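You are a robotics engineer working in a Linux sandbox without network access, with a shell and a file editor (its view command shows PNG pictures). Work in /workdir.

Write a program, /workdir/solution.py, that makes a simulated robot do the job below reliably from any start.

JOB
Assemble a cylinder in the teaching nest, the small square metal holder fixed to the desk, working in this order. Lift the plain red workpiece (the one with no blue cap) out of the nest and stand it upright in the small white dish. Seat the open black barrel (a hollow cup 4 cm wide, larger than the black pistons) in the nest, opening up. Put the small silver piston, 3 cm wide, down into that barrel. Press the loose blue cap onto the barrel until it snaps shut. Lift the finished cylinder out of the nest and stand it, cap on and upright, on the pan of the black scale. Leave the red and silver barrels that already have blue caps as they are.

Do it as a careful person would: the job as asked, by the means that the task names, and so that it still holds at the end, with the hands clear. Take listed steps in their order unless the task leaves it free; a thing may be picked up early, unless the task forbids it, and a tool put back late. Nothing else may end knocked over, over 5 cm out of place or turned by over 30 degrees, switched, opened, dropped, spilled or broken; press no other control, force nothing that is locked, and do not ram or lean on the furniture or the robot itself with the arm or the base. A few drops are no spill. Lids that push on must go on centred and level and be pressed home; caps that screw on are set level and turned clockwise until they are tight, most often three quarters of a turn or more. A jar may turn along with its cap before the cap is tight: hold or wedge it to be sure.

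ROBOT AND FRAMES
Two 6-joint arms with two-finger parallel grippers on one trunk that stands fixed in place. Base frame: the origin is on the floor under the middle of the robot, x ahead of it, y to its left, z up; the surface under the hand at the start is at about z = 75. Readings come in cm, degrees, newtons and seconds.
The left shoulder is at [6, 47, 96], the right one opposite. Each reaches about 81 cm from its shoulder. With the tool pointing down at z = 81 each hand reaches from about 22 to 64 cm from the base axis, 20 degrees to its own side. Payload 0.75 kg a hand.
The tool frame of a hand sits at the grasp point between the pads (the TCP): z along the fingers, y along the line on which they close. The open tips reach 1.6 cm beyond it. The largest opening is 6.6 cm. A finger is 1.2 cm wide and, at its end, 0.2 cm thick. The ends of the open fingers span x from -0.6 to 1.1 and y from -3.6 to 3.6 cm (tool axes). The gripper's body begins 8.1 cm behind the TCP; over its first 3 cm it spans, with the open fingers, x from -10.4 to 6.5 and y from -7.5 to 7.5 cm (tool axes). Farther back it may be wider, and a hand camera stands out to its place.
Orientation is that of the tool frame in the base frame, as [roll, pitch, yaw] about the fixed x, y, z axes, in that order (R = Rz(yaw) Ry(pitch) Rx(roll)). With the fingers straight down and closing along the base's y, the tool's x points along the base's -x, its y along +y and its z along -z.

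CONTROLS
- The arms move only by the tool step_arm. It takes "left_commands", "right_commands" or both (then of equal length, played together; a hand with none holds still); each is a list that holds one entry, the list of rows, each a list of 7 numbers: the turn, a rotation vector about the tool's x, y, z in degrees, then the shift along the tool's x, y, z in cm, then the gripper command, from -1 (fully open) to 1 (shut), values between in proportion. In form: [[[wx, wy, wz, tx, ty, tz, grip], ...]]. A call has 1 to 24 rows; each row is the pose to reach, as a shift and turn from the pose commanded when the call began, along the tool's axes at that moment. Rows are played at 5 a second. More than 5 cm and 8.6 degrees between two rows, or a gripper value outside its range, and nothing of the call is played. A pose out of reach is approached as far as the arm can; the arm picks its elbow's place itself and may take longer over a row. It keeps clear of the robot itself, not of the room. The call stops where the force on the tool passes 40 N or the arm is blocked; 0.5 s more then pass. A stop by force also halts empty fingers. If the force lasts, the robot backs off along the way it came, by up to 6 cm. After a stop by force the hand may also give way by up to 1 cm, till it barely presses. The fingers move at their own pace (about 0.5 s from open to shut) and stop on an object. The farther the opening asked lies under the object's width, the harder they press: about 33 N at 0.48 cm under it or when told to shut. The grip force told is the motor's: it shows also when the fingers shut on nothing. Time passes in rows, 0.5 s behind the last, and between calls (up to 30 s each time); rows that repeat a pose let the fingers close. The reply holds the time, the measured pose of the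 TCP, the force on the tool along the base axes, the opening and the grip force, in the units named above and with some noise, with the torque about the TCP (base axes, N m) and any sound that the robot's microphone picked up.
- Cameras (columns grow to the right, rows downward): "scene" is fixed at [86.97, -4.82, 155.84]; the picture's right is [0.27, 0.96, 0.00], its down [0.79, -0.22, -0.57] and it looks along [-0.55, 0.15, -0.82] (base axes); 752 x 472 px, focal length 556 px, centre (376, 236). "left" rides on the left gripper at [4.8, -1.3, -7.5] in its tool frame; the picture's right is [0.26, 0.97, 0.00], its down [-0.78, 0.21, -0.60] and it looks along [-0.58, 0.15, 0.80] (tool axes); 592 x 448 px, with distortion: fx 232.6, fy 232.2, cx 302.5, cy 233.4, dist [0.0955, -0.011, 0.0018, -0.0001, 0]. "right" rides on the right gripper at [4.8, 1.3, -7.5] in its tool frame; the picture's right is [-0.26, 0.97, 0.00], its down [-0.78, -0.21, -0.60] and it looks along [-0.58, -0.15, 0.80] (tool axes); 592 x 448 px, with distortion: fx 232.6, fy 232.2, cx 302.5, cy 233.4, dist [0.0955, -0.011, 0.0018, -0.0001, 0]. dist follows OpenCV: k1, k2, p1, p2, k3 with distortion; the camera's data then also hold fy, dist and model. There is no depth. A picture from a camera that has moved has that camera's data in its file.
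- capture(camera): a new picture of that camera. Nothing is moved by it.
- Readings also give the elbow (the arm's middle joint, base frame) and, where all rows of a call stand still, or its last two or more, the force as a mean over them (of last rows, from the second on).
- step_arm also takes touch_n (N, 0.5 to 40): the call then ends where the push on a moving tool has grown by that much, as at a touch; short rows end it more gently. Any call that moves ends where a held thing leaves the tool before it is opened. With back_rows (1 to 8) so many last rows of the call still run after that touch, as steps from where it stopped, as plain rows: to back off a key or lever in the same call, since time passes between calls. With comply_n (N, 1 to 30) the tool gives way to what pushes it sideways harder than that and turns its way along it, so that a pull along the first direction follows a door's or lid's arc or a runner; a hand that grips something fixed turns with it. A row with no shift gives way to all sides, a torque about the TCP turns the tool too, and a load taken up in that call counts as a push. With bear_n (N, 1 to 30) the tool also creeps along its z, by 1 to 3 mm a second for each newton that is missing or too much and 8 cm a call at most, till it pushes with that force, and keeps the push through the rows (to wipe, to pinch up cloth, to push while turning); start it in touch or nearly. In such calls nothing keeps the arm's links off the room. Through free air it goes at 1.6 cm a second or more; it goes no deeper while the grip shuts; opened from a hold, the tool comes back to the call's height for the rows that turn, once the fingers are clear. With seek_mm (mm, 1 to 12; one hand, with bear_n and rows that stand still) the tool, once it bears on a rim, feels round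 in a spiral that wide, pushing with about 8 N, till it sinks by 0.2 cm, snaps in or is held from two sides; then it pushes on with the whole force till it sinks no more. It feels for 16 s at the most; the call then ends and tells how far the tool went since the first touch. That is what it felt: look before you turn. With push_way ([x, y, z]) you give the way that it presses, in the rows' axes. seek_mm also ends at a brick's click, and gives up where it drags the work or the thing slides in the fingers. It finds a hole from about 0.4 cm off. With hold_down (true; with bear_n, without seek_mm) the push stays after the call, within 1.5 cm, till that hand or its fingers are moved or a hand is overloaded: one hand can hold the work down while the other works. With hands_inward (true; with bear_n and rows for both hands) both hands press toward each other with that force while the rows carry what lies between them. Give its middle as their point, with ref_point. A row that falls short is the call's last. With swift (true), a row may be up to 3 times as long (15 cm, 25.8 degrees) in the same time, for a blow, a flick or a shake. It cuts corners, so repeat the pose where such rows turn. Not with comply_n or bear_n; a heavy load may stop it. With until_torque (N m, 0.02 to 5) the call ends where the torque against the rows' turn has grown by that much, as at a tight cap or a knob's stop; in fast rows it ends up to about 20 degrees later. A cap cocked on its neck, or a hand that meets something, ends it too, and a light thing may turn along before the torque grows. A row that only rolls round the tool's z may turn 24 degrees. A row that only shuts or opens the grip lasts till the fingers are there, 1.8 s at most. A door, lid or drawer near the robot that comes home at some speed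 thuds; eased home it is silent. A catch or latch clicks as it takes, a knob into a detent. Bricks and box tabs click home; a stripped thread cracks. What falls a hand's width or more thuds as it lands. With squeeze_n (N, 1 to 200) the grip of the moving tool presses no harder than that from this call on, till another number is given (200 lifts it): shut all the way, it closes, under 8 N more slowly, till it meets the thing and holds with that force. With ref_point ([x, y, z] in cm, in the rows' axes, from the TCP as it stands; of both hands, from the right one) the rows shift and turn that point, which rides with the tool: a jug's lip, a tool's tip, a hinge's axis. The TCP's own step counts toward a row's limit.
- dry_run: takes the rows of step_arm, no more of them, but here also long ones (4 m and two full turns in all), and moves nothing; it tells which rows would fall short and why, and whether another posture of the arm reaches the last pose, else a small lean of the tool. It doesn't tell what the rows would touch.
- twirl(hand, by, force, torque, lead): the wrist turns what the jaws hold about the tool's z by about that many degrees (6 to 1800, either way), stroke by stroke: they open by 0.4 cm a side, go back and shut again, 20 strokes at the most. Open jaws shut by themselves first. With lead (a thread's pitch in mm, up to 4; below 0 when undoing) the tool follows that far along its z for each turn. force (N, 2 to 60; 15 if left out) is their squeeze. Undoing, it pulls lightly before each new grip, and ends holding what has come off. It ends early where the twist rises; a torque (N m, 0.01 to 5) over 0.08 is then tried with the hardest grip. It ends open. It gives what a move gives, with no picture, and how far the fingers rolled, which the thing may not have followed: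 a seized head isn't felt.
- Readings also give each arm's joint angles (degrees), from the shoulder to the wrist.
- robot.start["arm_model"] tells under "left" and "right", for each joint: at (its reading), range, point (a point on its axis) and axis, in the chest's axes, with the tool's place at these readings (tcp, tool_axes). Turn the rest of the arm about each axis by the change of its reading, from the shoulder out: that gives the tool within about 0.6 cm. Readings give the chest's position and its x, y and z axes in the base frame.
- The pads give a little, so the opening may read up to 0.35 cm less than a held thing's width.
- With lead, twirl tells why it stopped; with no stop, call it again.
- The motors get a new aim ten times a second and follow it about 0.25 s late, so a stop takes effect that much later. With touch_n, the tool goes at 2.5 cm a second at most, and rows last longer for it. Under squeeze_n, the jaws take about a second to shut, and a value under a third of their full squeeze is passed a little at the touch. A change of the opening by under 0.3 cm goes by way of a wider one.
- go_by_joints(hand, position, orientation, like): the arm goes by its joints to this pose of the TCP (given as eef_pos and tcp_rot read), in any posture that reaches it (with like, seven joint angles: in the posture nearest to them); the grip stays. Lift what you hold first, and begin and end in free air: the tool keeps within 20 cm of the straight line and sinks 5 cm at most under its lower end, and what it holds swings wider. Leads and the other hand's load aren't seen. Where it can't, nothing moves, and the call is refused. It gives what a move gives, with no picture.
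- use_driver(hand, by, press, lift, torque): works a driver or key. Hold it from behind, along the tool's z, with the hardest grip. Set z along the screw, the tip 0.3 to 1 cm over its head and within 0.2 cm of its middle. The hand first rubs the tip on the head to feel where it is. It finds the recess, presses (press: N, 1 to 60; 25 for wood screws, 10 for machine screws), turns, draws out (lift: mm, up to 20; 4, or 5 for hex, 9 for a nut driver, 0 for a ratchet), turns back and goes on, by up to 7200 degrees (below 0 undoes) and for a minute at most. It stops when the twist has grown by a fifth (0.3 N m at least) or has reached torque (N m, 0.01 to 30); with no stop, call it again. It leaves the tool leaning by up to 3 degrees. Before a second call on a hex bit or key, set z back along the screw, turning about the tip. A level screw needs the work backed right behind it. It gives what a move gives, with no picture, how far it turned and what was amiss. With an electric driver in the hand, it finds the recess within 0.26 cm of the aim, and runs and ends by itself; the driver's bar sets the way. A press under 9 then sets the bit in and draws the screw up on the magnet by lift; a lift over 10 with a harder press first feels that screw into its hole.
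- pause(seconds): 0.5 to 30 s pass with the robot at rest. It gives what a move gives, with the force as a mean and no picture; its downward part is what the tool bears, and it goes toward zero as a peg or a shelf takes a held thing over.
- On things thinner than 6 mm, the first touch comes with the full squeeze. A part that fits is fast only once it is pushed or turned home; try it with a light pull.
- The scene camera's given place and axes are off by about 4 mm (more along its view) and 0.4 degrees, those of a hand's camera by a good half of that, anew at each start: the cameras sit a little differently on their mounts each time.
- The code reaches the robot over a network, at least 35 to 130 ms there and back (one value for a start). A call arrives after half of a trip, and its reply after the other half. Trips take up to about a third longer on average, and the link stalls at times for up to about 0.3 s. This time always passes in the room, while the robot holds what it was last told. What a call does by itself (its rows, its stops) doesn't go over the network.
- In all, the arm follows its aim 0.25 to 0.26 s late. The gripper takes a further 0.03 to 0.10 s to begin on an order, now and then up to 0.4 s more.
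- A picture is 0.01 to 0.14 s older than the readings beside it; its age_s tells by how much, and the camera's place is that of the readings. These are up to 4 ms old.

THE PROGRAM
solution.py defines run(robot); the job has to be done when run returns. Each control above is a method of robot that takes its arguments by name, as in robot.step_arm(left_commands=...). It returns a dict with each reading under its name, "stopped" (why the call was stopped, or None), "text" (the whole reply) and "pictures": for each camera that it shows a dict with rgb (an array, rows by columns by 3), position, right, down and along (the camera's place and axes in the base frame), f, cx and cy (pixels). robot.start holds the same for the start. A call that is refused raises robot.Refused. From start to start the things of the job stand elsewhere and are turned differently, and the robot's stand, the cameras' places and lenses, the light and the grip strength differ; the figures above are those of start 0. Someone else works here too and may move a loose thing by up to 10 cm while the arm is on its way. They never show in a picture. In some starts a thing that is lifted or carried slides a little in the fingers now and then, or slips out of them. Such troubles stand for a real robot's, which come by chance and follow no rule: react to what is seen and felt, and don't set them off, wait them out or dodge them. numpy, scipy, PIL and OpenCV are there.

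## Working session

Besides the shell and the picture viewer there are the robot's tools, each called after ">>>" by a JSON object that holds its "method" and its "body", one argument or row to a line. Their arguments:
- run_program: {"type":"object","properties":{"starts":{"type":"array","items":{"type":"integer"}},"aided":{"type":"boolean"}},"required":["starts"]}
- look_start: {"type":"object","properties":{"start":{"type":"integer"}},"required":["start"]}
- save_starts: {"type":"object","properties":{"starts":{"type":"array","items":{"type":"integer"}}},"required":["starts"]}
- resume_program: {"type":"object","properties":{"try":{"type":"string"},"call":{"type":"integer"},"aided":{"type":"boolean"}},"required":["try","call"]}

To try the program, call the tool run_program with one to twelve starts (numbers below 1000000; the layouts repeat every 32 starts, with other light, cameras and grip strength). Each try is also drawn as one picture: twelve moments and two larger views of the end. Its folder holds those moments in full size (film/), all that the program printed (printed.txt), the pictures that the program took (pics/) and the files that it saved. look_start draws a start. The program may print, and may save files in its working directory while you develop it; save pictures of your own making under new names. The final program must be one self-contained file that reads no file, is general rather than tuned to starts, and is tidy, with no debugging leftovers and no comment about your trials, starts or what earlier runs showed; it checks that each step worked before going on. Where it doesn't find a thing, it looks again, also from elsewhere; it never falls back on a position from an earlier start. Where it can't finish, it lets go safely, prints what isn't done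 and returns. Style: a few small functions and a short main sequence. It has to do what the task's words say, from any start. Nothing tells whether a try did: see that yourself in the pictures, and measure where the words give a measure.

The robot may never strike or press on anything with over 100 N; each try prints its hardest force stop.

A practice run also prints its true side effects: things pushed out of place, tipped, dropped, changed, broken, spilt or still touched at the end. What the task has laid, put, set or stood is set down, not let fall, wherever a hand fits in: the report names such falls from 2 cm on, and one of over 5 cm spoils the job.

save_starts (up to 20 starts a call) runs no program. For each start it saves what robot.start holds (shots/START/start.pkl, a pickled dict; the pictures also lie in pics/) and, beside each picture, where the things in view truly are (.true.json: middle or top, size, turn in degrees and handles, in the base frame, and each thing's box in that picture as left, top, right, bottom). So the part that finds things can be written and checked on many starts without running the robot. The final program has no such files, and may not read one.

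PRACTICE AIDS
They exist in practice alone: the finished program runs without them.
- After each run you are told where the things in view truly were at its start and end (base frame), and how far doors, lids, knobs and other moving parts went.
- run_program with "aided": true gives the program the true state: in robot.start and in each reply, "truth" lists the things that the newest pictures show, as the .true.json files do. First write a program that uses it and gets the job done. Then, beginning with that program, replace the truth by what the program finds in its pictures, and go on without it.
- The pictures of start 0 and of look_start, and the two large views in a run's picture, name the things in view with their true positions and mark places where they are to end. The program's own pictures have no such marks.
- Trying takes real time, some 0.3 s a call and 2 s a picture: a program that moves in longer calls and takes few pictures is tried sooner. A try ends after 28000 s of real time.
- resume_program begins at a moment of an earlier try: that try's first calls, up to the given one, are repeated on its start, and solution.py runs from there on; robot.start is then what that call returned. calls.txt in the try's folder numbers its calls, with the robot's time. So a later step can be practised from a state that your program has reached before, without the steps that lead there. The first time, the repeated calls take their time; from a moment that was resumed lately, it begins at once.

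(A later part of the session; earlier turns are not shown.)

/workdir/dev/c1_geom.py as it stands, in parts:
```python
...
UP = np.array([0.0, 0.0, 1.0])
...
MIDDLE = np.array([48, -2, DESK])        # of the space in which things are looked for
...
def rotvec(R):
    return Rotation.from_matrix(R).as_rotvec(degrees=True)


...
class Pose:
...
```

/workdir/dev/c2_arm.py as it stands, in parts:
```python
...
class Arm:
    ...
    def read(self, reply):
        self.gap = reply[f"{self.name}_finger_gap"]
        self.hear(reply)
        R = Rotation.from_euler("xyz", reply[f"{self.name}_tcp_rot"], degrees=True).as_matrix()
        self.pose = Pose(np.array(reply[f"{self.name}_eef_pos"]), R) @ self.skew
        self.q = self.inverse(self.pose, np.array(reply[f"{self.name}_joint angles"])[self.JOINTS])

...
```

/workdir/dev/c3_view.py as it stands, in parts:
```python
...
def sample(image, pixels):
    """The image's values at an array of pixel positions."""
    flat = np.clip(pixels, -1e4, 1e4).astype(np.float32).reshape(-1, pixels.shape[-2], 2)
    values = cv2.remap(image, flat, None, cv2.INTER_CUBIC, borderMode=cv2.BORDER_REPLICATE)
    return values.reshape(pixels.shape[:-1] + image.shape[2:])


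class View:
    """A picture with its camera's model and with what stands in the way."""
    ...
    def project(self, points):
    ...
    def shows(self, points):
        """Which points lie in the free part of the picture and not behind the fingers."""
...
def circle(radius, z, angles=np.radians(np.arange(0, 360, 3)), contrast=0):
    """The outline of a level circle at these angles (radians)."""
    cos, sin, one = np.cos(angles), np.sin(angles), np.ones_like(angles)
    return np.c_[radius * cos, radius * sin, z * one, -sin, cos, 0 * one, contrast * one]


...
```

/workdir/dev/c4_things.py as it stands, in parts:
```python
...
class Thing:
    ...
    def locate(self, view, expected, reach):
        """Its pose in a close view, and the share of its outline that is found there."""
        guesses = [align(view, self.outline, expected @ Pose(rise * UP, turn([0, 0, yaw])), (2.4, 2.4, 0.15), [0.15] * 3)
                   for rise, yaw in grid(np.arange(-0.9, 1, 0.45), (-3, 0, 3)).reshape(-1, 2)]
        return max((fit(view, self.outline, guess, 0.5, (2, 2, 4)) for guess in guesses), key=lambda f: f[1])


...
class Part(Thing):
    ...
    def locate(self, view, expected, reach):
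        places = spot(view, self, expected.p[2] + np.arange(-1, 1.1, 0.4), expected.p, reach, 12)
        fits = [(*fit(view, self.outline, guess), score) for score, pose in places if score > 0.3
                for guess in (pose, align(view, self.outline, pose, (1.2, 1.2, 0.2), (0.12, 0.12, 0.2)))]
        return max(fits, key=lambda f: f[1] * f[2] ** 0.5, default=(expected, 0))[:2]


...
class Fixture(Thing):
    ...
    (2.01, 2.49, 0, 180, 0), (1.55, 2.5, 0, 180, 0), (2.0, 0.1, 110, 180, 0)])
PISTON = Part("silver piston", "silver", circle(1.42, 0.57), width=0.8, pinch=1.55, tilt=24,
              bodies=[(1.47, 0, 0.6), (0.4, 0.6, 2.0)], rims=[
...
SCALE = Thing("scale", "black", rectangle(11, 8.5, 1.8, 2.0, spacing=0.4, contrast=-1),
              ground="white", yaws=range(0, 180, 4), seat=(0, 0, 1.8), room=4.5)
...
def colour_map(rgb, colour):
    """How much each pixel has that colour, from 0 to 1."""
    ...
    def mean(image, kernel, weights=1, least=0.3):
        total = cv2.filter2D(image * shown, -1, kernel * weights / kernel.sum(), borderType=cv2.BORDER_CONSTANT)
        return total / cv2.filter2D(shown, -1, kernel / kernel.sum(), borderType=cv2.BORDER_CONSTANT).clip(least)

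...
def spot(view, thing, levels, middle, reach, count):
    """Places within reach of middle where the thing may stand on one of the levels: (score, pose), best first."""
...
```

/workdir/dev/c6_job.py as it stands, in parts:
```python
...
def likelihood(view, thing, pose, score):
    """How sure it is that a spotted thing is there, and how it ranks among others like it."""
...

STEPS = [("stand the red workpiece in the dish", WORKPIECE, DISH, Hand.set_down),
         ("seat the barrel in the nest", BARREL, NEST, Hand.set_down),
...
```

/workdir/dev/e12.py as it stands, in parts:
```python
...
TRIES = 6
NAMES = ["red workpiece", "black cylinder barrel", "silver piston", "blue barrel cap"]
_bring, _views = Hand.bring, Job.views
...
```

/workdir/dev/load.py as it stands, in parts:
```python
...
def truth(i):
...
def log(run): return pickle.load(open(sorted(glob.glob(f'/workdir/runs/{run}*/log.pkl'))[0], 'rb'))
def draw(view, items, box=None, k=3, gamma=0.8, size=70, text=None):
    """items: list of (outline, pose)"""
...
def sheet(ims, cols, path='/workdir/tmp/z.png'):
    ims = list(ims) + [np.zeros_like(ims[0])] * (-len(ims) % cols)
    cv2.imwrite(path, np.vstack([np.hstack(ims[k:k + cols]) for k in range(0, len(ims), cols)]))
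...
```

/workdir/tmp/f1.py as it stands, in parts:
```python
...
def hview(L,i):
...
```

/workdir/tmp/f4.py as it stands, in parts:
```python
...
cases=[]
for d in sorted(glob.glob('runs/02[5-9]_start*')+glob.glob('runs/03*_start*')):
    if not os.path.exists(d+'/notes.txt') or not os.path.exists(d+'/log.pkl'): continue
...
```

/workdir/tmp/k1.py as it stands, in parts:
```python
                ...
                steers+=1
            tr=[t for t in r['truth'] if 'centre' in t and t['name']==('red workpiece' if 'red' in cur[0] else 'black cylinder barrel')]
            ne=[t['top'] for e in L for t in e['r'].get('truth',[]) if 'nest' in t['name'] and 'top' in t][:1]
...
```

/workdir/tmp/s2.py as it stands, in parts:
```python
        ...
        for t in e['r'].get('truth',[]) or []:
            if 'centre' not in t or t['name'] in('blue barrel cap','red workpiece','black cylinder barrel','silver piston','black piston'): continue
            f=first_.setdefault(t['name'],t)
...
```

```bash
cd /workdir; grep -v "steer\|sink" runs/033_start1/notes.txt | awk -F'[][]' '$2>=150' | cut -c1-210 | head -120
```

```text
[154] slide [-0.24 -0.15  0.3 ] []
[155] slide [0.11 0.1  0.35] []
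[156] slide [0.12 0.21 0.35] []
[162] press 8 [ 0.03 -0.   -0.23] ['snap']
[167] right measure finished cylinder [48.94 -6.27 78.57] [-0.3  -0.39] 0.81
[167] inspect finished cylinder [-0.15 -0.19  0.24]
[171] sight scale [(0.36, 0.36, [56.9, 13.7, 75.2])]
[172] sight finished cylinder [(0.62, 0.62, [49.1, -6.5, 78.8])]
[172] plan finished cylinder left [(4.0, 40, [55.0, 55.0, 56.0, -23.0, 32.0, 34.0]), (2.2, 40, [25.0, 45.0, 81.0, 51.0, 31.0, -77.0])]
[176] left calibrate [ 0.07 -0.05 -0.05] 1.0
[176] left measure finished cylinder [48.97 -5.66 78.56] [-0.91 -3.87] 0.75
[178] left follow finished cylinder [48.9  -6.12 78.64] [ 0.1  -0.01] 0.82 skew [ 2.8  -1.54 -2.36]
[182] left follow finished cylinder [48.89 -6.14 78.61] [-0.15  0.02] 0.8 skew [ 2.76 -1.63 -2.33]
[184] left follow finished cylinder [48.88 -6.14 78.64] [-0.13  0.16] 0.8 skew [ 2.82 -1.49 -2.37]
[184] grasp [ 0.02 -0.05 -0.07]
[188] left held [ 1.62 -0.01  2.55] [-0.64 -0.   -0.77] 0.84 3.9
[191] left held [ 1.63 -0.01  2.55] [-0.64 -0.   -0.77] 0.85 3.9
[191] left measure scale [58.04 15.02 76.35] [ 0.87 -1.64] 0.92
[204] set down [-0.01  0.08 -1.87]
[210] left measure finished cylinder [57.58 14.92 76.24] [ 3.11 -0.21] 0.66
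[212] left measure finished cylinder [57.95 14.98 76.26] [0.34 0.07] 0.78
[212] TROUBLE the finished cylinder is not at [58.1 15.  78.1]
[218] plan finished cylinder left [(1.3, 34, [32.0, 52.0, 63.0, -1.0, 34.0, 0.0])]
[222] stray finished cylinder [61.5 13.  76.3] [58.99 15.8  78.03] 177.37 0.63
[222] righting finished cylinder left 10.85 endwise False residual 73.71 spot [30.  9. 77.] [  16.05   53.83   74.1    74.64   49.36 -117.01]
[225] left measure finished cylinder [57.63 14.56 78.19] [-0.13  2.37] 0.82
[227] left follow finished cylinder [57.9  14.44 78.  ] [1.35 3.38] 0.41 skew [ 0.41 -2.98 -0.46]
[228] left measure finished cylinder [58.02 14.61 78.01] [-0.02  2.52] 0.73
[230] left follow finished cylinder [58.   14.69 78.18] [0.16 2.88] 0.77 skew [ 0.41 -2.98 -0.46]
[232] left follow finished cylinder [57.99 14.7  78.17] [0.2  2.51] 0.82 skew [ 0.41 -2.98 -0.46]
[232] grasp [ 0.01 -0.04 -0.1 ]
[236] left held [ 0.57 -0.02  1.3 ] [-0.83  0.04 -0.56] 0.8 3.98
[243] lay [ 0.1   0.56 -0.56] 17.53 79.77
[246] TROUBLE the finished cylinder had toppled
[251] left measure finished cylinder [58.06 14.97 78.14] [0. 0.] 0
[253] left measure finished cylinder [58.06 14.97 78.14] [0. 0.] 0
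[253] TROUBLE the finished cylinder is not at [58.1 15.  78.1]
[259] plan finished cylinder left [(0.0, 4, [58.0, 34.0, 92.0, -1.0, 53.0, 0.0])]
[262] stray finished cylinder [30.5  8.  76.3] [30.96  9.39 76.7 ] 178.37 0.82
[262] righting finished cylinder left 10.73 endwise False residual 73.38 spot [ 31.5 -12.   77. ] [  34.62   48.37   89.73   56.35   74.11 -138.48]
[265] left measure finished cylinder [29.02  9.32 76.72] [ 3.16 -0.77] 0.9
[267] left follow finished cylinder [29.06  9.13 76.53] [ 5.34 -0.91] 0.49 skew [ 0.41 -2.98 -0.46]
[268] left measure finished cylinder [29.19  9.   76.48] [ 3.05 -0.23] 0.92
[270] left follow finished cylinder [29.36  9.01 76.55] [3.19 0.01] 0.85 skew [ 0.41 -2.98 -0.46]
[272] left follow finished cylinder [29.43  9.05 76.61] [3.72 0.6 ] 0.86 skew [ 0.41 -2.98 -0.46]
[275] grasp [ 0.02  0.   -0.09]
[279] left held [ 0.51 -0.02  1.36] [-0.81  0.03 -0.58] 0.92 3.87
[286] lay [-0.21  0.34 -0.3 ] 22.23 81.42
[289] TROUBLE the finished cylinder had toppled
[294] left measure finished cylinder [58.06 14.97 78.14] [0. 0.] 0
[296] left measure finished cylinder [58.06 14.97 78.14] [0. 0.] 0
[296] TROUBLE the finished cylinder is not at [58.1 15.  78.1]
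[302] plan finished cylinder right [(0.6, 22, [43.0, 42.0, 69.0, -3.0, 50.0, 3.0])]
[305] stray finished cylinder [49.98 -7.22 81.  ] [48.22 -3.89 78.41] 106.4 0.18
[305] plan finished cylinder right [(2.1, 16, [34.0, 48.0, 66.0, 10.0, 56.0, -53.0])]
[307] stray finished cylinder [ 52.   -12.75  76.3 ] [ 49.8  -16.32  76.49] 177.86 0.99
[307] righting finished cylinder right 17.62 endwise False residual 82.86 spot [ 38. -26.  77.] [  43.15   39.04  113.63 -138.19   33.1   156.38]
[310] right measure finished cylinder [ 50.92 -14.53  77.88] [-5.35 -1.26] 0.56
[312] right measure finished cylinder [ 51.73 -22.26  78.02] [-5.35 -1.65] 0.62
[312] TROUBLE the finished cylinder is not at [ 49.8 -16.3  76.5]
[319] left measure finished cylinder [58.06 14.97 78.14] [0. 0.] 0
[321] left measure finished cylinder [58.06 14.97 78.14] [0. 0.] 0
[321] TROUBLE the finished cylinder is not at [58.1 15.  78.1]
[327] plan finished cylinder right [(1.6, 22, [39.0, 44.0, 66.0, 10.0, 53.0, -38.0])]
[330] stray finished cylinder [49.98 -6.99 81.  ] [51.92 -5.89 82.27] 24.35 0.14
[330] plan finished cylinder right [(2.2, 16, [34.0, 48.0, 66.0, 10.0, 56.0, -53.0])]
[332] stray finished cylinder [ 52.  -12.5  76.3] [ 49.78 -16.33  76.58] 3.02 1.0
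[332] plan finished cylinder right [(0.0, 4, [54.0, 29.0, 101.0, -3.0, 49.0, 3.0])]
[334] stray finished cylinder [ 32.  -13.   76.3] [ 32.11 -11.96  76.6 ] 0.39 0.86
[334] plan finished cylinder left [(1.4, 28, [66.0, 56.0, 57.0, -1.0, 42.0, 0.0]), (0.9, 28, [33.0, 46.0, 72.0, -1.0, 37.0, 0.0])]
[338] left measure finished cylinder [ 32.2  -11.24  74.64] [-1.98 -1.14] 0.8
[340] left follow finished cylinder [ 31.95 -11.36  74.66] [-0.16  0.11] 0.83 skew [ 2.45 -3.23 -1.48]
[342] left follow finished cylinder [ 31.87 -11.34  74.68] [0.02 0.13] 0.84 skew [ 2.54 -3.06 -1.52]
[344] left follow finished cylinder [ 31.85 -11.34  74.68] [0.08 0.24] 0.84 skew [ 2.48 -2.95 -1.49]
[344] grasp [ 0.08 -0.08 -0.07]
[348] left held [ 1.47 -0.02  2.86] [-0.47  0.01 -0.88] 0.89 3.95
[351] left held [ 1.48 -0.03  2.86] [-0.47  0.01 -0.88] 0.86 3.95
[351] left measure scale [57.15 12.84 74.56] [-0.45 -0.26] 1.0
[356] set down [ 0.14 -0.22  0.14]
[362] left measure finished cylinder [57.41 12.59 76.54] [-0.51 -0.47] 0.7
[362] inspect finished cylinder [ 0.2  -0.32  0.18]
[366] sight scale [(0.39, 0.39, [56.9, 13.7, 75.2])]
[366] base scale [ 0.45 -1.2  -0.47]
```

```bash
cd /workdir && grep -v "steer\|sink" runs/033_start112/notes.txt | awk -F'[][]' '$2>=150' | cut -c1-210 | head -70; echo; grep -v "steer\|sink" runs/033_start110/notes.txt | awk -F'[][]' '$2>=160' | cut -c1-210 | head -60
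```

```text
[150] right measure finished cylinder [48.46 -5.35 78.92] [-0.09 -0.28] 0.82
[150] inspect finished cylinder [ 0.01 -0.11  0.18]
[153] sight scale [(0.96, 0.96, [57.6, 12.6, 75.2]), (0.22, 0.22, [37.8, 33.8, 75.2])]
[154] sight finished cylinder [(0.2, 0.2, [49.1, -6.3, 78.8])]
[154] sight finished cylinder []
[154] sight finished cylinder [(0.55, 0.55, [47.5, -10.1, 75.2])]
[154] plan finished cylinder left [(107.2, 40, [51.0, 64.0, 46.0, 21.0, 34.0, -32.0]), (2.1, 40, [26.0, 47.0, 77.0, 48.0, 32.0, -74.0])]
[157] left calibrate [-0.05  0.    0.1 ] 0.99
[157] left measure finished cylinder [ 49.21 -15.8   74.33] [-0.97 -3.77] 0.73
[157] TROUBLE the left arm does not reach [ 47.9 -12.4  82.1]
[161] plan finished cylinder left [(0.8, 4, [65.0, 25.0, 110.0, -2.0, 46.0, 46.0])]
[164] stray finished cylinder [23.  12.  76.3] [19.92  9.24 75.84] 89.29 0.31
[164] sight finished cylinder []
[164] sight finished cylinder []
[164] sight finished cylinder [(0.56, 0.56, [47.7, -10.2, 75.2])]
[164] plan finished cylinder left [(118.0, 40, [51.0, 66.0, 40.0, 14.0, 39.0, -27.0]), (2.1, 40, [41.0, 48.0, 73.0, -41.0, 36.0, 65.0])]
[166] left measure finished cylinder [ 48.81 -14.89  75.46] [ 1.12 -1.4 ] 0.5
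[166] TROUBLE the left arm does not reach [ 47.9 -11.9  82.5]
[170] plan finished cylinder left [(1.4, 4, [64.0, 25.0, 110.0, -1.0, 47.0, 15.0])]
[172] stray finished cylinder [23.5 12.5 76.3] [20.47  9.09 75.88] 100.13 0.15
[172] sight finished cylinder []
[172] sight finished cylinder []
[172] sight finished cylinder [(0.56, 0.56, [47.5, -10.3, 75.2])]
[172] plan finished cylinder left [(126.4, 52, [47.0, 66.0, 45.0, 46.0, 36.0, -68.0]), (3.4, 52, [43.0, 47.0, 81.0, -68.0, 31.0, 93.0])]
[175] left measure finished cylinder [ 47.53 -10.34  75.2 ] [0. 0.] 0
[177] left measure finished cylinder [ 47.79 -10.17  76.98] [  3.45 -13.15] 0.47
[177] TROUBLE the finished cylinder is not at [ 47.5 -10.3  75.2]
[181] plan finished cylinder left [(1.8, 16, [59.0, 21.0, 118.0, 13.0, 34.0, -61.0])]
[184] stray finished cylinder [23.5  12.25 76.3 ] [20.69 10.07 77.16] 7.31 0.09
[184] sight finished cylinder []
[184] sight finished cylinder []
[184] sight finished cylinder []
[188] sight finished cylinder []
[188] sight finished cylinder []
[188] sight finished cylinder []
[191] sight finished cylinder []
[191] sight finished cylinder []
[191] sight finished cylinder []
[194] sight finished cylinder [(0.69, 0.69, [49.1, -5.8, 78.8])]
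[194] plan finished cylinder left [(3.4, 40, [54.0, 57.0, 51.0, -18.0, 40.0, 29.0]), (2.1, 40, [27.0, 47.0, 74.0, 35.0, 34.0, -63.0])]
[198] left measure finished cylinder [49.28 -6.48 79.11] [-3.73  0.9 ] 0.78
[200] left follow finished cylinder [48.86 -6.37 78.9 ] [ 0.26 -0.05] 0.84 skew [ 2.41 -1.34 -2.01]
[203] left follow finished cylinder [48.85 -6.36 78.86] [-0.04  0.11] 0.84 skew [ 2.31 -1.58 -1.95]
[205] left follow finished cylinder [48.83 -6.41 78.89] [-0.24  0.19] 0.87 skew [ 2.26 -1.49 -1.9 ]
[205] grasp [-0.07 -0.01 -0.  ]
[209] left held [1.45 0.01 2.63] [-0.64 -0.01 -0.77] 0.87 3.88
[212] left held [1.46 0.01 2.63] [-0.64 -0.01 -0.77] 0.85 3.88
[212] left measure scale [55.33 12.55 74.81] [ 1.5  -1.48] 1.0
[217] set down [ 0.15 -0.09 -0.11]
[223] left measure finished cylinder [55.14 12.25 76.41] [1.89 0.85] 0.72
[223] inspect finished cylinder [ 0.03 -0.13 -0.2 ]
[225] sight scale [(0.96, 0.96, [57.6, 12.6, 75.2]), (0.23, 0.23, [37.8, 33.8, 75.2])]
[225] base scale [-2.2  -0.27 -0.59]

[161] right measure finished cylinder [53.41 -5.61 79.08] [ 0.17 -0.9 ] 0.79
[161] inspect finished cylinder [ 0.   -0.11  0.11]
[163] sight scale [(0.25, 0.25, [61.9, 13.0, 75.2])]
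[164] sight finished cylinder [(0.7, 0.7, [53.2, -6.4, 78.8])]
[164] plan finished cylinder left [(6.0, 46, [52.0, 59.0, 51.0, -29.0, 28.0, 40.0]), (2.7, 46, [23.0, 53.0, 69.0, 56.0, 32.0, -80.0])]
[167] left calibrate [ 0.11  0.01 -0.34] 0.95
[167] left measure finished cylinder [54.19 -5.44 78.6 ] [-1.75 -4.93] 0.73
[169] left follow finished cylinder [53.97 -6.   78.6 ] [0.54 0.06] 0.76 skew [ 3.53 -1.28 -3.65]
[171] left follow finished cylinder [54.01 -6.   78.59] [-0.24 -0.02] 0.81 skew [ 3.28 -1.69 -3.42]
[173] left follow finished cylinder [54.01 -5.97 78.62] [-0.28 -0.08] 0.73 skew [ 3.39 -1.5  -3.52]
[173] grasp [-0.07 -0.06 -0.11]
[177] left held [ 1.57 -0.02  2.48] [-0.71  0.   -0.7 ] 0.75 3.95
[180] left held [ 1.58 -0.02  2.5 ] [-0.71  0.   -0.7 ] 0.76 3.95
[180] left measure scale [63.32 13.71 75.72] [ 0.76 -1.74] 0.91
[189] set down [-0.14  0.13 -1.26]
[195] left measure finished cylinder [62.37 13.42 76.24] [3.65 1.59] 0.65
[197] left measure finished cylinder [62.65 13.6  76.13] [-0.06 -0.3 ] 0.77
[197] TROUBLE the finished cylinder is not at [63.3 13.7 77.5]
[200] plan finished cylinder left [(1.3, 34, [31.0, 52.0, 64.0, -2.0, 32.0, 1.0])]
[203] stray finished cylinder [62.  13.5 76.3] [64.02 14.67 77.94] 2.92 0.74
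[203] plan finished cylinder left [(3.6, 34, [26.0, 56.0, 57.0, 14.0, 37.0, -27.0]), (1.3, 34, [32.0, 52.0, 63.0, -2.0, 33.0, 1.0])]
[205] left measure finished cylinder [63.5  14.57 76.14] [-0.05 -1.87] 0.66
[207] left follow finished cylinder [63.77 14.45 76.26] [-0.62  0.25] 0.57 skew [ 2.02 -3.16 -1.77]
[209] left follow finished cylinder [63.64 14.42 76.23] [ 1.49 -0.57] 0.71 skew [ 2.24 -2.54 -1.89]
[212] left follow finished cylinder [63.85 14.43 76.24] [-1.55 -0.02] 0.6 skew [ 1.69 -4.01 -1.58]
[212] grasp [-0.12 -0.04 -0.04]
[216] left held [ 1.37 -0.04  2.78] [-0.55  0.01 -0.83] 0.82 3.88
[218] left held [ 1.38 -0.04  2.77] [-0.55  0.01 -0.83] 0.85 3.88
[218] left measure scale [62.22 12.91 74.46] [-0.21 -0.12] 1.0
[225] set down [ 0.13 -0.1   0.1 ]
[231] left measure finished cylinder [62.29 12.72 76.39] [-1.26 -0.08] 0.66
[231] inspect finished cylinder [-0.1  -0.19  0.08]
[234] sight scale [(0.28, 0.28, [61.9, 13.0, 75.2])]
[234] base scale [ 0.2  -0.28 -0.66]
```

```bash
cd /workdir && cat tmp/f1.py; cat > tmp/p3.py <<'EOF'
import glob,re,pickle,numpy as np
np.set_printoptions(suppress=True,precision=2,linewidth=200)
for d in sorted(glob.glob('runs/03[0-3]_start*')):
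    try: N=open(d+'/notes.txt').read().splitlines()
    except: continue
    s=[l for l in N if 'measure scale' in l or 'sight scale' in l]
    sd=[l for l in N if 'set down' in l]
    m=[l for l in N if 'measure scale' in l]
    if not m: continue
    i=N.index(m[0]); nxt=[l for l in N[i:] if 'set down' in l or 'measure finished' in l][:2]
    print(d[5:], s[0][s[0].index('[(')+2:][:32], '|', m[0].split('scale')[1], '|', ' '.join(x.split('down')[-1].split('cylinder')[-1][:22] for x in nxt))
EOF
python3 tmp/p3.py
```

```text
exec(open('dev/load.py').read())
def hview(L,i):
    e=L[i]; name=e['kw']['camera']; pic=e['r']['pictures'][name]; s=L[0]['r']
    mount=Pose(np.array(s[name+'_eef_pos']),Rotation.from_euler('xyz',s[name+'_tcp_rot'],degrees=True).as_matrix()).inv@camera_pose(s['pictures'][name])
    st=L[i]['state']['hands'][name=='right']; sk=L[i-1]['state']['hands'][name=='right']['skew']; tool=camera_pose(pic)@mount.inv@Pose(*sk)
    gap=next(l['r'][name+'_finger_gap'] for l in L[i::-1] if name+'_finger_gap' in l['r'])
    v=View(pic,tool@Pose(*st['eye']),tool,gap); v.truth=e['r'].get('truth')
    if st['part']: v.cover(globals()[st['part']],tool@Pose(*st['held']))
    return v
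030_start66 0.92, 0.92, [57.2, 12.3, 75.2])] |  [57.1  11.67 75.41] [-0.9  -0.02] 0.65 |  [ 0.08 -0.32 -0.43]  [57.71 11.14 77.38] [
030_start68 0.74, 0.74, [56.5, 22.3, 75.2])] |  [57.08 23.17 75.27] [-0.38 -0.46] 1.0 |  [ 0.3  -0.16  0.11]  [57.45 23.12 77.22] [
030_start72 0.96, 0.96, [56.5, 13.7, 75.2]), |  [57.13 13.31 75.02] [-0.34 -0.22] 0.99 |  [ 0.21 -0.04  0.05]  [57.43 13.24 76.93] [
030_start74 0.32, 0.32, [60.8, 14.1, 75.2])] |  [60.99 13.94 76.31] [-0.44  0.  ] 0.89 |  [-0.18 -0.14 -1.24]  [61.1  13.76 77.02] [
031_start102 0.7, 0.7, [62.6, 12.3, 75.2])] |  [62.86 12.93 74.79] [ 0.44 -0.99] 0.85 |  [ 0.44 -0.28 -0.23]  [63.63 12.84 76.78] [
031_start79 0.88, 0.88, [52.2, 17.7, 75.2])] |  [51.81 17.44 75.14] [-0.04  0.31] 1.0 |  [ 0.24 -0.25 -0.29]  [52.1  17.07 77.07] [
032_start100 0.87, 0.87, [56.9, 23.1, 75.2])] |  [57.18 23.24 75.27] [-0.47 -0.07] 1.0 |  [ 0.26 -0.09  0.08]  [57.46 23.24 77.39] [
032_start101 0.73, 0.73, [58.0, 18.0, 75.2]), |  [57.66 17.72 74.91] [-0.9   0.06] 1.0 |  [ 0.09 -0.12  0.14]  [57.83 17.41 76.95] [
032_start102 0.69, 0.69, [62.6, 12.3, 75.2])] |  [61.2  12.1  74.97] [1.29 0.27] 1.0 |  [ 0.13 -0.25  0.04]  [61.23 11.71 76.68] [
032_start103 0.82, 0.82, [58.0, 18.0, 75.2]), |  [56.86 17.68 74.67] [ 0.26 -0.05] 1.0 |  [ 0.21 -0.07  0.16]  [57.07 17.53 76.61] [
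032_start104 0.97, 0.97, [57.2, 11.9, 75.2]), |  [57.58 13.25 75.21] [-0.88  0.93] 0.98 |  [ 0.37 -0.14  0.13]  [58.31 13.02 77.26] [
032_start105 0.7, 0.7, [53.7, 18.4, 75.2])] |  [52.16 17.86 75.2 ] [-0.34 -0.13] 1.0 |  [ 0.27 -0.1   0.11]  [52.58 17.86 77.14] [
032_start106 0.92, 0.92, [56.5, 13.7, 75.2]), |  [56.05 13.35 74.96] [ 0.76 -0.33] 1.0 |  [ 0.23 -0.19 -0.91]  [56.26 13.34 76.56] [
032_start107 0.94, 0.94, [56.9, 19.1, 75.2])] |  [57.48 18.39 75.15] [-0.72  0.86] 0.97 |  [0.11 0.03 0.09]  [57.65 18.27 77.14] [
032_start108 0.7, 0.7, [52.2, 18.0, 75.2])] |  [51.86 17.14 75.06] [-0.6   0.07] 1.0 |  [ 0.24 -0.17  0.12]  [52.13 16.99 77.04] [
032_start81 0.37, 0.37, [56.9, 18.7, 75.2])] |  [56.93 17.66 74.82] [ 0.01 -0.03] 0.98 |  [ 0.23 -0.08  0.12]  [57.24 17.48 76.71] [
032_start99 0.85, 0.85, [58.7, 13.0, 75.2])] |  [57.17 12.87 75.09] [-1.05  0.75] 1.0 |  [ 0.32  0.06 -0.41]  [57.61 12.74 77.06] [
033_start1 0.36, 0.36, [56.9, 13.7, 75.2])] |  [58.04 15.02 76.35] [ 0.87 -1.64] 0.92 |  [-0.01  0.08 -1.87]  [57.58 14.92 76.24] [
033_start109 0.97, 0.97, [57.2, 18.0, 75.2])] |  [56.49 17.94 74.74] [-0.27  0.09] 1.0 |  [ 0.06 -0.27  0.13]  [56.62 17.59 76.75] [
033_start110 0.25, 0.25, [61.9, 13.0, 75.2])] |  [63.32 13.71 75.72] [ 0.76 -1.74] 0.91 |  [-0.14  0.13 -1.26]  [62.37 13.42 76.24] [
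033_start111 0.91, 0.91, [52.6, 18.4, 75.2])] |  [51.9  17.71 75.15] [-0.97 -1.02] 1.0 |  [ 0.07 -0.31 -0.07]  [52.04 17.5  77.09] [
033_start112 0.96, 0.96, [57.6, 12.6, 75.2]), |  [55.33 12.55 74.81] [ 1.5  -1.48] 1.0 |  [ 0.15 -0.09 -0.11]  [55.14 12.25 76.41] [
033_start113 0.68, 0.68, [56.9, 17.3, 75.2])] |  [57.19 17.61 74.98] [-0.16  0.  ] 1.0 |  [ 0.27 -0.1   0.12]  [57.55 17.48 76.94] [
033_start114 0.95, 0.95, [56.9, 17.7, 75.2])] |  [57.43 18.48 74.96] [-0.9   0.84] 1.0 |  [ 0.3  -0.08  0.03]  [57.92 18.31 77.01] [
033_start115 0.87, 0.87, [52.9, 22.0, 75.2])] |  [52.18 22.78 75.11] [-0.48  0.8 ] 1.0 |  [ 0.13 -0.01 -0.16]  [52.4  22.73 77.04] [
033_start128 0.68, 0.68, [57.2, 22.0, 75.2])] |  [57.38 23.23 75.  ] [-1.22  0.83] 1.0 |  [ 0.43 -0.21  0.13]  [57.98 22.91 77.  ] [
033_start129 0.63, 0.63, [57.2, 13.7, 75.2]), |  [58.3  12.77 75.18] [-1.81  0.1 ] 1.0 |  [ 0.06 -0.18  0.03]  [58.62 12.52 77.27] [
033_start130 0.95, 0.95, [56.5, 13.4, 75.2])] |  [57.13 11.06 75.67] [-1.4  -0.04] 1.0 |  [ 0.   -0.22 -0.03]  [57.32 10.54 77.67] [
033_start98 0.27, 0.27, [56.2, 11.6, 75.2])] |  [55.98 13.54 74.85] [ 1.15 -1.65] 0.65 |  [-0.02  0.07 -0.43]  [55.77 13.86 75.95] [
```

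```bash
cd /workdir && cat > tmp/p4.py <<'EOF'
exec(open('tmp/f1.py').read())
import re
ims=[]
for run in ('033_start1/','033_start110','033_start98','030_start74','032_start81','033_start129'):
    d=glob.glob('runs/'+run+'*')[0].rstrip('/') if not run.endswith('/') else 'runs/'+run[:-1]
    L=pickle.load(open(d+'/log.pkl','rb')); N=open(d+'/notes.txt').read().splitlines()
    i=int(re.match(r'\[(\d+)',[l for l in N if 'sight scale' in l][0]).group(1))
    v=View(L[i]['r']['pictures']['scene'])
    pl=[(*likelihood(v,SCALE,p,s),s,p) for s,p in spot(v,SCALE,[75.2],MIDDLE+0.2*UP,40,6)]
    a,b,s,p=max(pl,key=first); print(run,v.pose.p,'sure',round(a,2),'score',round(s,2),p.p,rotvec(p.R))
    ims.append(cv2.resize(draw(v,[(lambda e:SCALE.face,p)],size=110,k=2,text=run),(440,440)))
sheet(ims,3)
EOF
python3 tmp/p4.py
```

```text
033_start1/ [ 26.05  58.38 136.78] sure 0.36 score 0.98 [56.89 13.72 75.2 ] [0. 0. 0.]
033_start110 [ 99.51  38.24 134.28] sure 0.25 score 0.5 [61.92 13.   75.2 ] [0. 0. 0.]
033_start98 [ 38.94 -74.09 137.1 ] sure 0.27 score 0.72 [56.17 11.56 75.2 ] [0. 0. 0.]
030_start74 [ 86.59  50.37 131.26] sure 0.32 score 0.64 [60.84 14.08 75.2 ] [0. 0. 0.]
032_start81 [ 55.21  73.37 143.92] sure 0.37 score 0.63 [56.89 18.75 75.2 ] [0. 0. 0.]
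033_start129 [101.22  -8.93 143.8 ] sure 0.63 score 0.86 [57.25 13.72 75.2 ] [0. 0. 0.]
```

View /workdir/tmp/z.png

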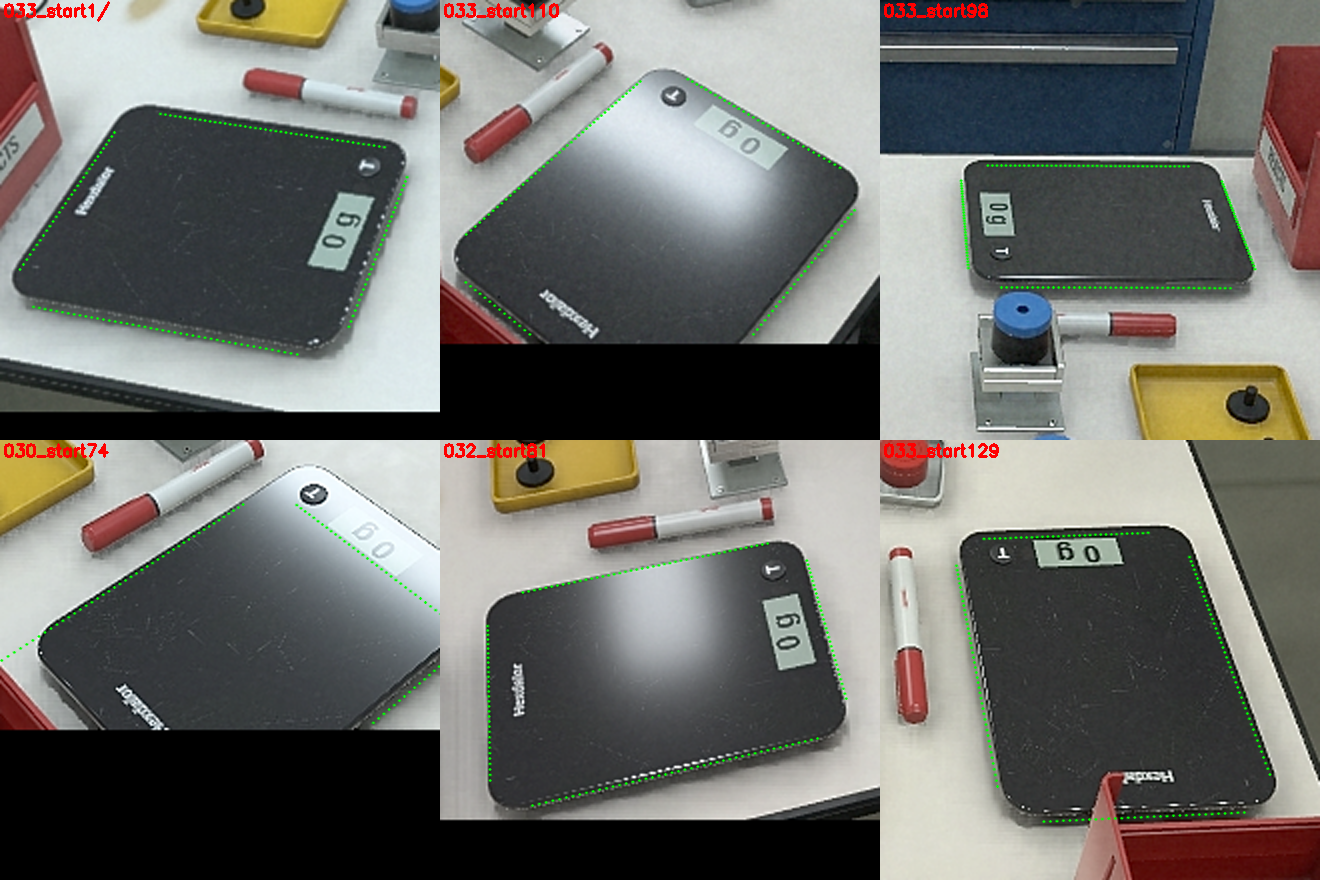

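```bash
cd /workdir && cat > tmp/p5.py <<'EOF'
exec(open('tmp/f1.py').read())
import re,os
# dataset of scene pictures at the start of every step, with truth
D={}
for d in sorted(glob.glob('runs/02[3-9]_start*')+glob.glob('runs/03*_start*')):
    n=int(d.split('start')[-1])
    try: L=pickle.load(open(d+'/log.pkl','rb'))
    except Exception as e: continue
    S=[l['r']['pictures']['scene'] for l in L if l['call']=='capture' and l['kw']['camera']=='scene']
    if not S: continue
    t=truth(n%32)
    N=np.array(t['teaching nest on the desk top']['top']) if 'teaching nest on the desk top' in t else None
    if N is None: print('no nest',n); continue
    if n not in D: D[n]=dict(pic=S[0],N=N,run=d)
pickle.dump(D,open('tmp/scenes.pkl','wb')); print(len(D),sorted(D))
EOF
python3 tmp/p5.py; cat > tmp/p6.py <<'EOF'
exec(open('tmp/f1.py').read())
D=pickle.load(open('tmp/scenes.pkl','rb'))
rows=[]
for n,e in D.items():
    v=View(e['pic']); T=e['N']+[8.5,19.5,0]
    pl=[(likelihood(v,SCALE,p,s)[0],s,np.linalg.norm((p.p-T)[:2]),rotvec(p.R)[2]) for s,p in spot(v,SCALE,[75.2],MIDDLE+0.2*UP,40,6)]
    tr=max([x for x in pl if x[2]<4],default=(0,0,0,0)); fa=max([x for x in pl if x[2]>=4],default=(0,0,0,0))
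    rows.append((n,*tr,*fa[:3]))
R=np.array(rows); print(R[np.argsort(R[:,1])][:25]); print(R[np.argsort(-R[:,5])][:8])
EOF
time python3 tmp/p6.py
```

```text
75 [0, 1, 2, 3, 4, 5, 6, 7, 8, 9, 10, 11, 12, 13, 14, 15, 16, 17, 18, 19, 32, 34, 36, 38, 39, 43, 44, 45, 46, 49, 50, 51, 64, 65, 66, 67, 68, 69, 70, 71, 72, 73, 74, 75, 76, 77, 78, 79, 80, 81, 82, 83, 96, 97, 98, 99, 100, 101, 102, 103, 104, 105, 106, 107, 108, 109, 110, 111, 112, 113, 114, 115, 128, 129, 130]
[[ 98.     0.15   0.52   1.86   0.     0.01   0.17  10.92]
 [110.     0.25   0.5    0.08   0.     0.07   0.32  20.7 ]
 [ 74.     0.32   0.65   3.99   0.     0.06   0.36  22.45]
 [ 81.     0.37   0.63   0.76   0.     0.01   0.17  11.18]
 [  6.     0.38   0.63   0.28   0.     0.17   0.46  31.35]
 [  1.     0.4    0.98   0.73   0.     0.02   0.29  22.59]
 [ 71.     0.53   0.92   1.49   0.     0.01   0.2   18.76]
 [  4.     0.57   0.8    1.68   0.     0.21   0.77   4.58]
 [ 13.     0.61   0.89   1.42   0.     0.02   0.21   9.65]
 [ 10.     0.62   0.97   0.11   0.     0.14   0.5   21.59]
 [ 75.     0.63   0.96   0.79   0.     0.01   0.23   8.41]
 [129.     0.64   0.87   0.76   0.     0.02   0.19  21.59]
 [ 83.     0.65   0.93   0.87   0.     0.     0.     0.  ]
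 [ 73.     0.65   0.87   0.93   0.     0.     0.11  19.62]
 [128.     0.66   0.92   1.05   0.     0.01   0.14  48.34]
 [105.     0.67   0.9    1.7    0.     0.     0.15  21.24]
 [113.     0.68   0.92   0.7    0.     0.     0.11  20.98]
 [  5.     0.68   0.83   1.21   0.     0.01   0.16  25.01]
 [108.     0.69   0.88   0.22   0.     0.01   0.12  36.45]
 [ 15.     0.69   0.9    0.57   0.     0.02   0.19  19.51]
 [102.     0.7    0.92   0.96   0.     0.01   0.15  45.35]
 [ 67.     0.71   0.88   0.38   0.     0.     0.1   29.64]
 [101.     0.72   0.95   0.97   0.     0.35   0.75   4.56]
 [ 68.     0.74   0.94   0.81   0.     0.     0.13  12.48]
 [ 16.     0.74   0.92   0.44   0.     0.01   0.13  45.65]]
[[ 38.     0.77   0.92   0.73   0.     0.45   0.76   4.23]
 [ 19.     0.89   0.98   0.87   0.     0.45   0.76   4.22]
 [103.     0.82   0.93   0.97   0.     0.44   0.74   4.56]
 [101.     0.72   0.95   0.97   0.     0.35   0.75   4.56]
 [111.     0.91   0.97   0.69   0.     0.34   0.73   4.54]
 [ 76.     0.95   0.99   1.68   0.     0.32   0.72   5.62]
 [104.     0.97   0.98   1.11   0.     0.3    0.67   4.69]
 [  3.     0.79   0.98   1.23   0.     0.24   0.53  25.02]]
real	2m26.480s
user	2m25.509s
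sys	0m1.040s
```

```bash
cd /workdir && cat > tmp/p7.py <<'EOF'
exec(open('tmp/f1.py').read())
import re
ims=[]
for run in ('033_start1','033_start110','033_start98','030_start74','030_start66','032_start106'):
    d='runs/'+run
    L=pickle.load(open(d+'/log.pkl','rb')); N=open(d+'/notes.txt').read().splitlines()
    m=[l for l in N if 'measure scale' in l][0]; i=int(re.match(r'\[(\d+)',m).group(1))
    s=[l for l in N if 'sight scale' in l][0]; e=np.array(eval(s[s.index('[('):])[0][2])
    v=hview(L,i); p,sh=SCALE.locate(v,Pose(e),4); print(run,p.p,rotvec(p.R),sh)
    im=v.picture['rgb'][...,::-1].copy()
    for q in v.project(p@SCALE.face[:,:3])[v.shows(p@SCALE.face[:,:3])]: cv2.circle(im,tuple(q.round().astype(int)),1,(0,255,0),-1)
    for q in v.project(Pose(e)@SCALE.face[:,:3]): cv2.circle(im,tuple(q.round().astype(int)),1,(255,0,255),-1)
    ims.append(im)
sheet(ims,3)
EOF
python3 tmp/p7.py
```

```text
033_start1 [54.93 12.29 74.73] [ 1.52  1.73 -0.8 ] 0.9026426771534117
033_start110 [62.94 14.13 75.94] [1.66 0.9  0.99] 0.8878630779394966
033_start98 [56.32 13.13 74.57] [ 1.79  1.25 -2.35] 0.6124337046389933
030_start74 [61.4  13.93 76.32] [ 0.18 -0.43  0.36] 0.8936660740246118
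030_start66 [59.6  11.72 75.3 ] [-0.06 -4.2  -2.81] 0.9342607605976592
032_start106 [56.04 13.35 74.96] [0.37 0.72 0.21] 0.9992313305434362
```

View /workdir/tmp/z.png

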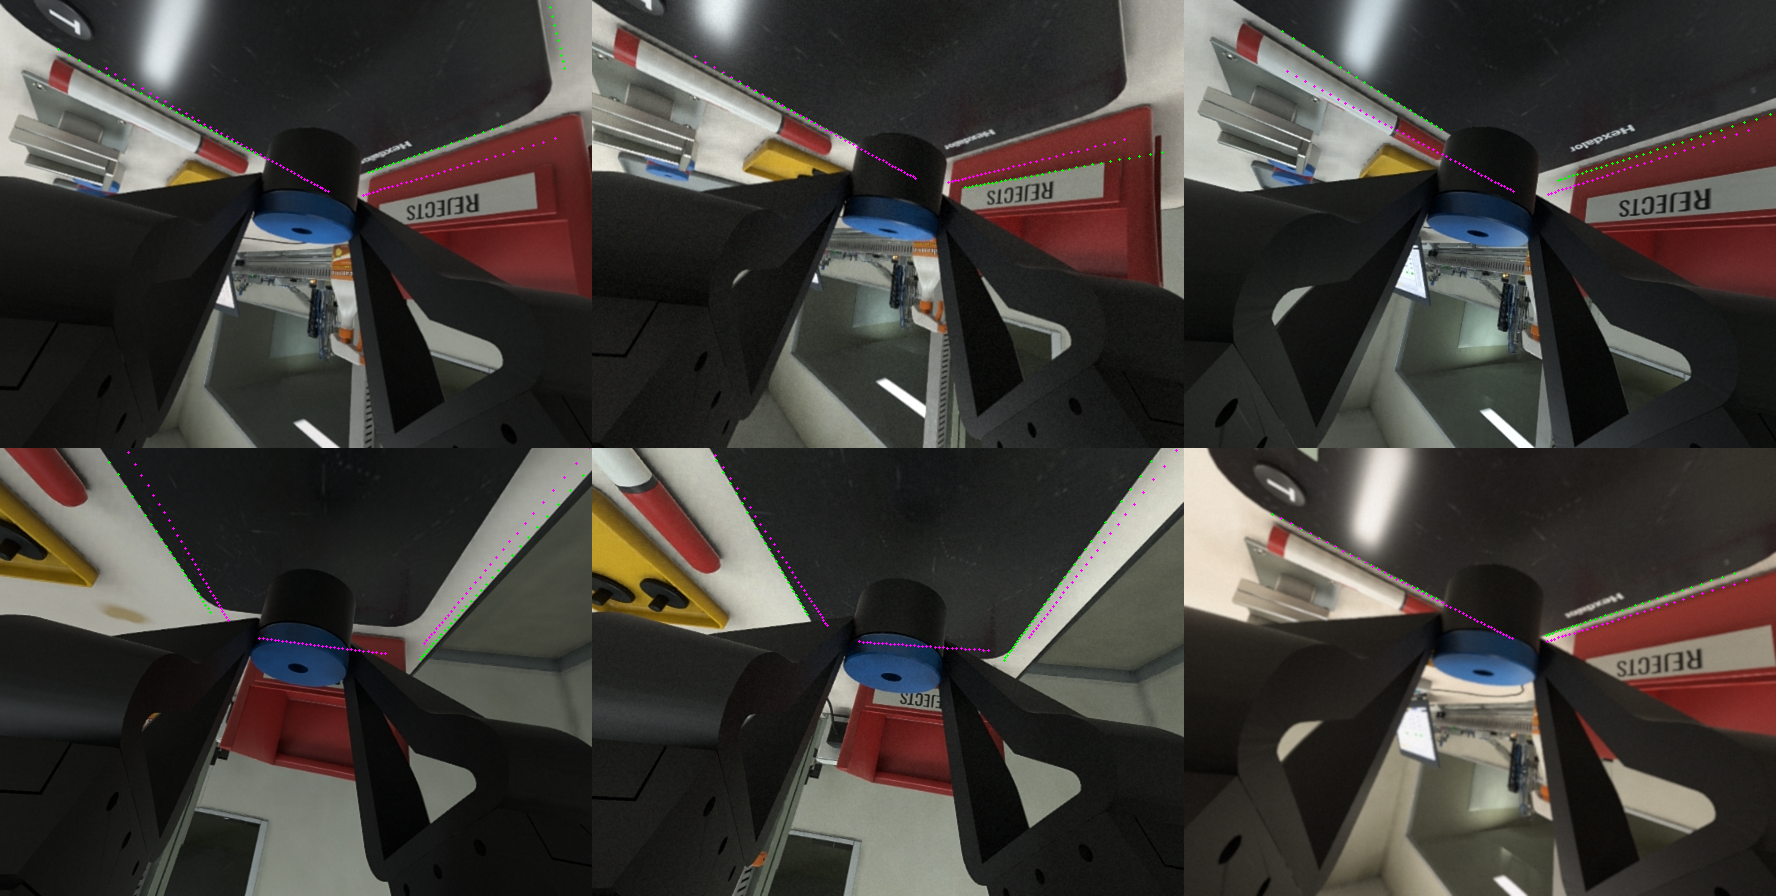

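```bash
cd /workdir && cat > tmp/p8.py <<'EOF'
exec(open('tmp/f1.py').read())
import re,collections
moved=collections.Counter()
for d in sorted(glob.glob('runs/02[5-9]_start*')+glob.glob('runs/03*_start*')):
    try: L=pickle.load(open(d+'/log.pkl','rb')); N=open(d+'/notes.txt').read().splitlines()
    except: continue
    seen={}
    for i,l in enumerate(L):
        for t in l['r'].get('truth') or []:
            if 'centre' in t and t['name'] not in('red workpiece','black cylinder barrel','silver piston','blue barrel cap','black piston'):
                c=np.array(t['centre']); 
                if t['name'] in seen and np.linalg.norm(c-seen[t['name']])>2: moved[t['name']]+=1
                seen[t['name']]=c
    ms=[l for l in N if 'measure scale' in l]
    if not ms: continue
    i=int(re.match(r'\[(\d+)',ms[0]).group(1))
    s=[l for l in N[:N.index(ms[0])] if 'sight scale' in l][-1]; e=np.array(eval(s[s.index('[('):])[0][2])
    try: v=hview(L,i)
    except Exception as x: print(d,x); continue
    out=[]
    for sh in ([0,0,0],[-8,0,0],[8,0,0],[0,7,0],[0,-7,0]):
        P=Pose(e+sh)@np.vstack([circle(r,1.6)[:,:3] for r in (2.5,4,5.5)]); m=v.shows(P); rgb=sample(v.rgb,v.project(P[m]))
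        out.append(colour_map(rgb,'black').mean() if m.any() else 0)
        if not any(sh): extra=(m.mean(),np.percentile(rgb.max(1),[50,90]))
    print(d[5:],np.array(out),round(extra[0],2),extra[1])
print(moved)
EOF
time python3 tmp/p8.py
```

```text
025_start1 [0.97 0.6  0.47 0.92 0.59] 0.61 [0.22 0.26]
025_start15 [1.   1.   0.96 0.78 0.64] 0.59 [0.16 0.2 ]
025_start16 [0.96 0.48 0.5  0.99 0.53] 0.73 [0.24 0.28]
025_start17 [1.   0.84 0.78 0.99 0.51] 0.59 [0.16 0.22]
025_start18 [0.96 0.93 0.93 1.   0.47] 0.63 [0.16 0.22]
025_start19 [1.   1.   0.97 0.81 0.6 ] 0.59 [0.17 0.22]
025_start2 [0.95 0.53 0.57 0.99 0.51] 0.62 [0.21 0.26]
025_start3 [1.   1.   0.95 0.64 0.71] 0.63 [0.22 0.26]
025_start6 [0.93 0.54 0.69 1.   0.43] 0.62 [0.23 0.32]
025_start7 [1.   0.96 0.66 0.77 0.67] 0.64 [0.17 0.23]
025_start8 [0.86 0.64 0.78 1.   0.44] 0.68 [0.2  0.57]
027_start0 [1.   1.   0.98 0.88 0.51] 0.63 [0.17 0.22]
028_start32 [1.   1.   0.96 0.75 0.62] 0.65 [0.18 0.23]
028_start34 [0.97 0.53 0.46 0.98 0.5 ] 0.69 [0.23 0.28]
028_start38 [0.95 0.61 0.77 1.   0.49] 0.65 [0.24 0.3 ]
028_start39 [1.   1.   1.   0.69 0.65] 0.59 [0.2  0.26]
028_start43 [0.96 0.72 0.77 1.   0.52] 0.68 [0.19 0.25]
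028_start44 [1.   1.   0.98 0.76 0.65] 0.52 [0.17 0.21]
028_start45 [1.   1.   0.76 0.89 0.56] 0.74 [0.25 0.28]
028_start46 [1.   1.   1.   0.84 0.77] 0.78 [0.25 0.29]
028_start49 [1.   1.   1.   0.61 0.71] 0.59 [0.19 0.25]
028_start50 [1.   0.96 0.84 0.89 0.6 ] 0.59 [0.17 0.21]
028_start51 [1.   1.   1.   0.76 0.6 ] 0.55 [0.17 0.22]
030_start66 [1.   1.   0.99 0.66 0.69] 0.69 [0.21 0.27]
030_start68 [1.   1.   1.   0.91 0.54] 0.61 [0.17 0.21]
030_start72 [1.   1.   0.92 0.77 0.67] 0.65 [0.16 0.22]
030_start74 [1.   1.   0.63 0.63 0.8 ] 0.62 [0.18 0.24]
031_start102 [0.96 0.71 0.55 1.   0.46] 0.63 [0.24 0.29]
031_start79 [1.   1.   0.96 0.8  0.61] 0.58 [0.16 0.2 ]
032_start100 [1.   1.   1.   0.78 0.64] 0.61 [0.15 0.21]
032_start101 [1.   1.   1.   0.66 0.65] 0.65 [0.18 0.24]
032_start102 [1.   1.   0.84 0.72 0.72] 0.67 [0.23 0.26]
032_start103 [1.   0.96 0.69 0.88 0.57] 0.56 [0.17 0.24]
032_start104 [0.86 0.61 0.82 1.   0.37] 0.65 [0.2  0.58]
032_start105 [1.   1.   0.89 0.79 0.61] 0.59 [0.19 0.22]
032_start106 [0.94 0.55 0.62 1.   0.47] 0.61 [0.23 0.29]
032_start107 [1.   0.96 0.82 0.84 0.65] 0.62 [0.18 0.24]
032_start108 [1.   1.   0.98 0.74 0.71] 0.6 [0.16 0.21]
032_start81 [1.   0.9  0.84 0.78 0.68] 0.58 [0.16 0.22]
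032_start99 [0.95 0.53 0.57 1.   0.52] 0.69 [0.2  0.27]
033_start1 [0.98 0.61 0.44 0.92 0.6 ] 0.69 [0.24 0.27]
033_start109 [1.   1.   1.   0.67 0.63] 0.62 [0.21 0.27]
033_start110 [0.99 0.75 0.38 0.89 0.64] 0.79 [0.27 0.3 ]
033_start111 [1.   1.   0.96 0.75 0.65] 0.61 [0.16 0.2 ]
033_start112 [0.97 0.61 0.42 0.96 0.52] 0.7 [0.26 0.3 ]
033_start113 [1.   1.   1.   0.76 0.6 ] 0.57 [0.19 0.25]
033_start114 [1.   1.   0.89 0.91 0.52] 0.59 [0.18 0.25]
033_start115 [1.   1.   0.96 0.87 0.54] 0.52 [0.18 0.23]
033_start128 [1.   1.   0.97 0.91 0.49] 0.63 [0.16 0.22]
033_start129 [1.   1.   1.   0.62 0.83] 0.72 [0.22 0.27]
033_start130 [1.   1.   1.   0.59 0.96] 0.58 [0.2  0.25]
033_start98 [0.97 0.59 0.48 1.   0.4 ] 0.68 [0.24 0.28]
Counter({'yellow piston tray': 7, 'marker pen': 4, 'silver cylinder barrel': 2})
real	0m12.143s
user	0m7.220s
sys	0m3.904s
```

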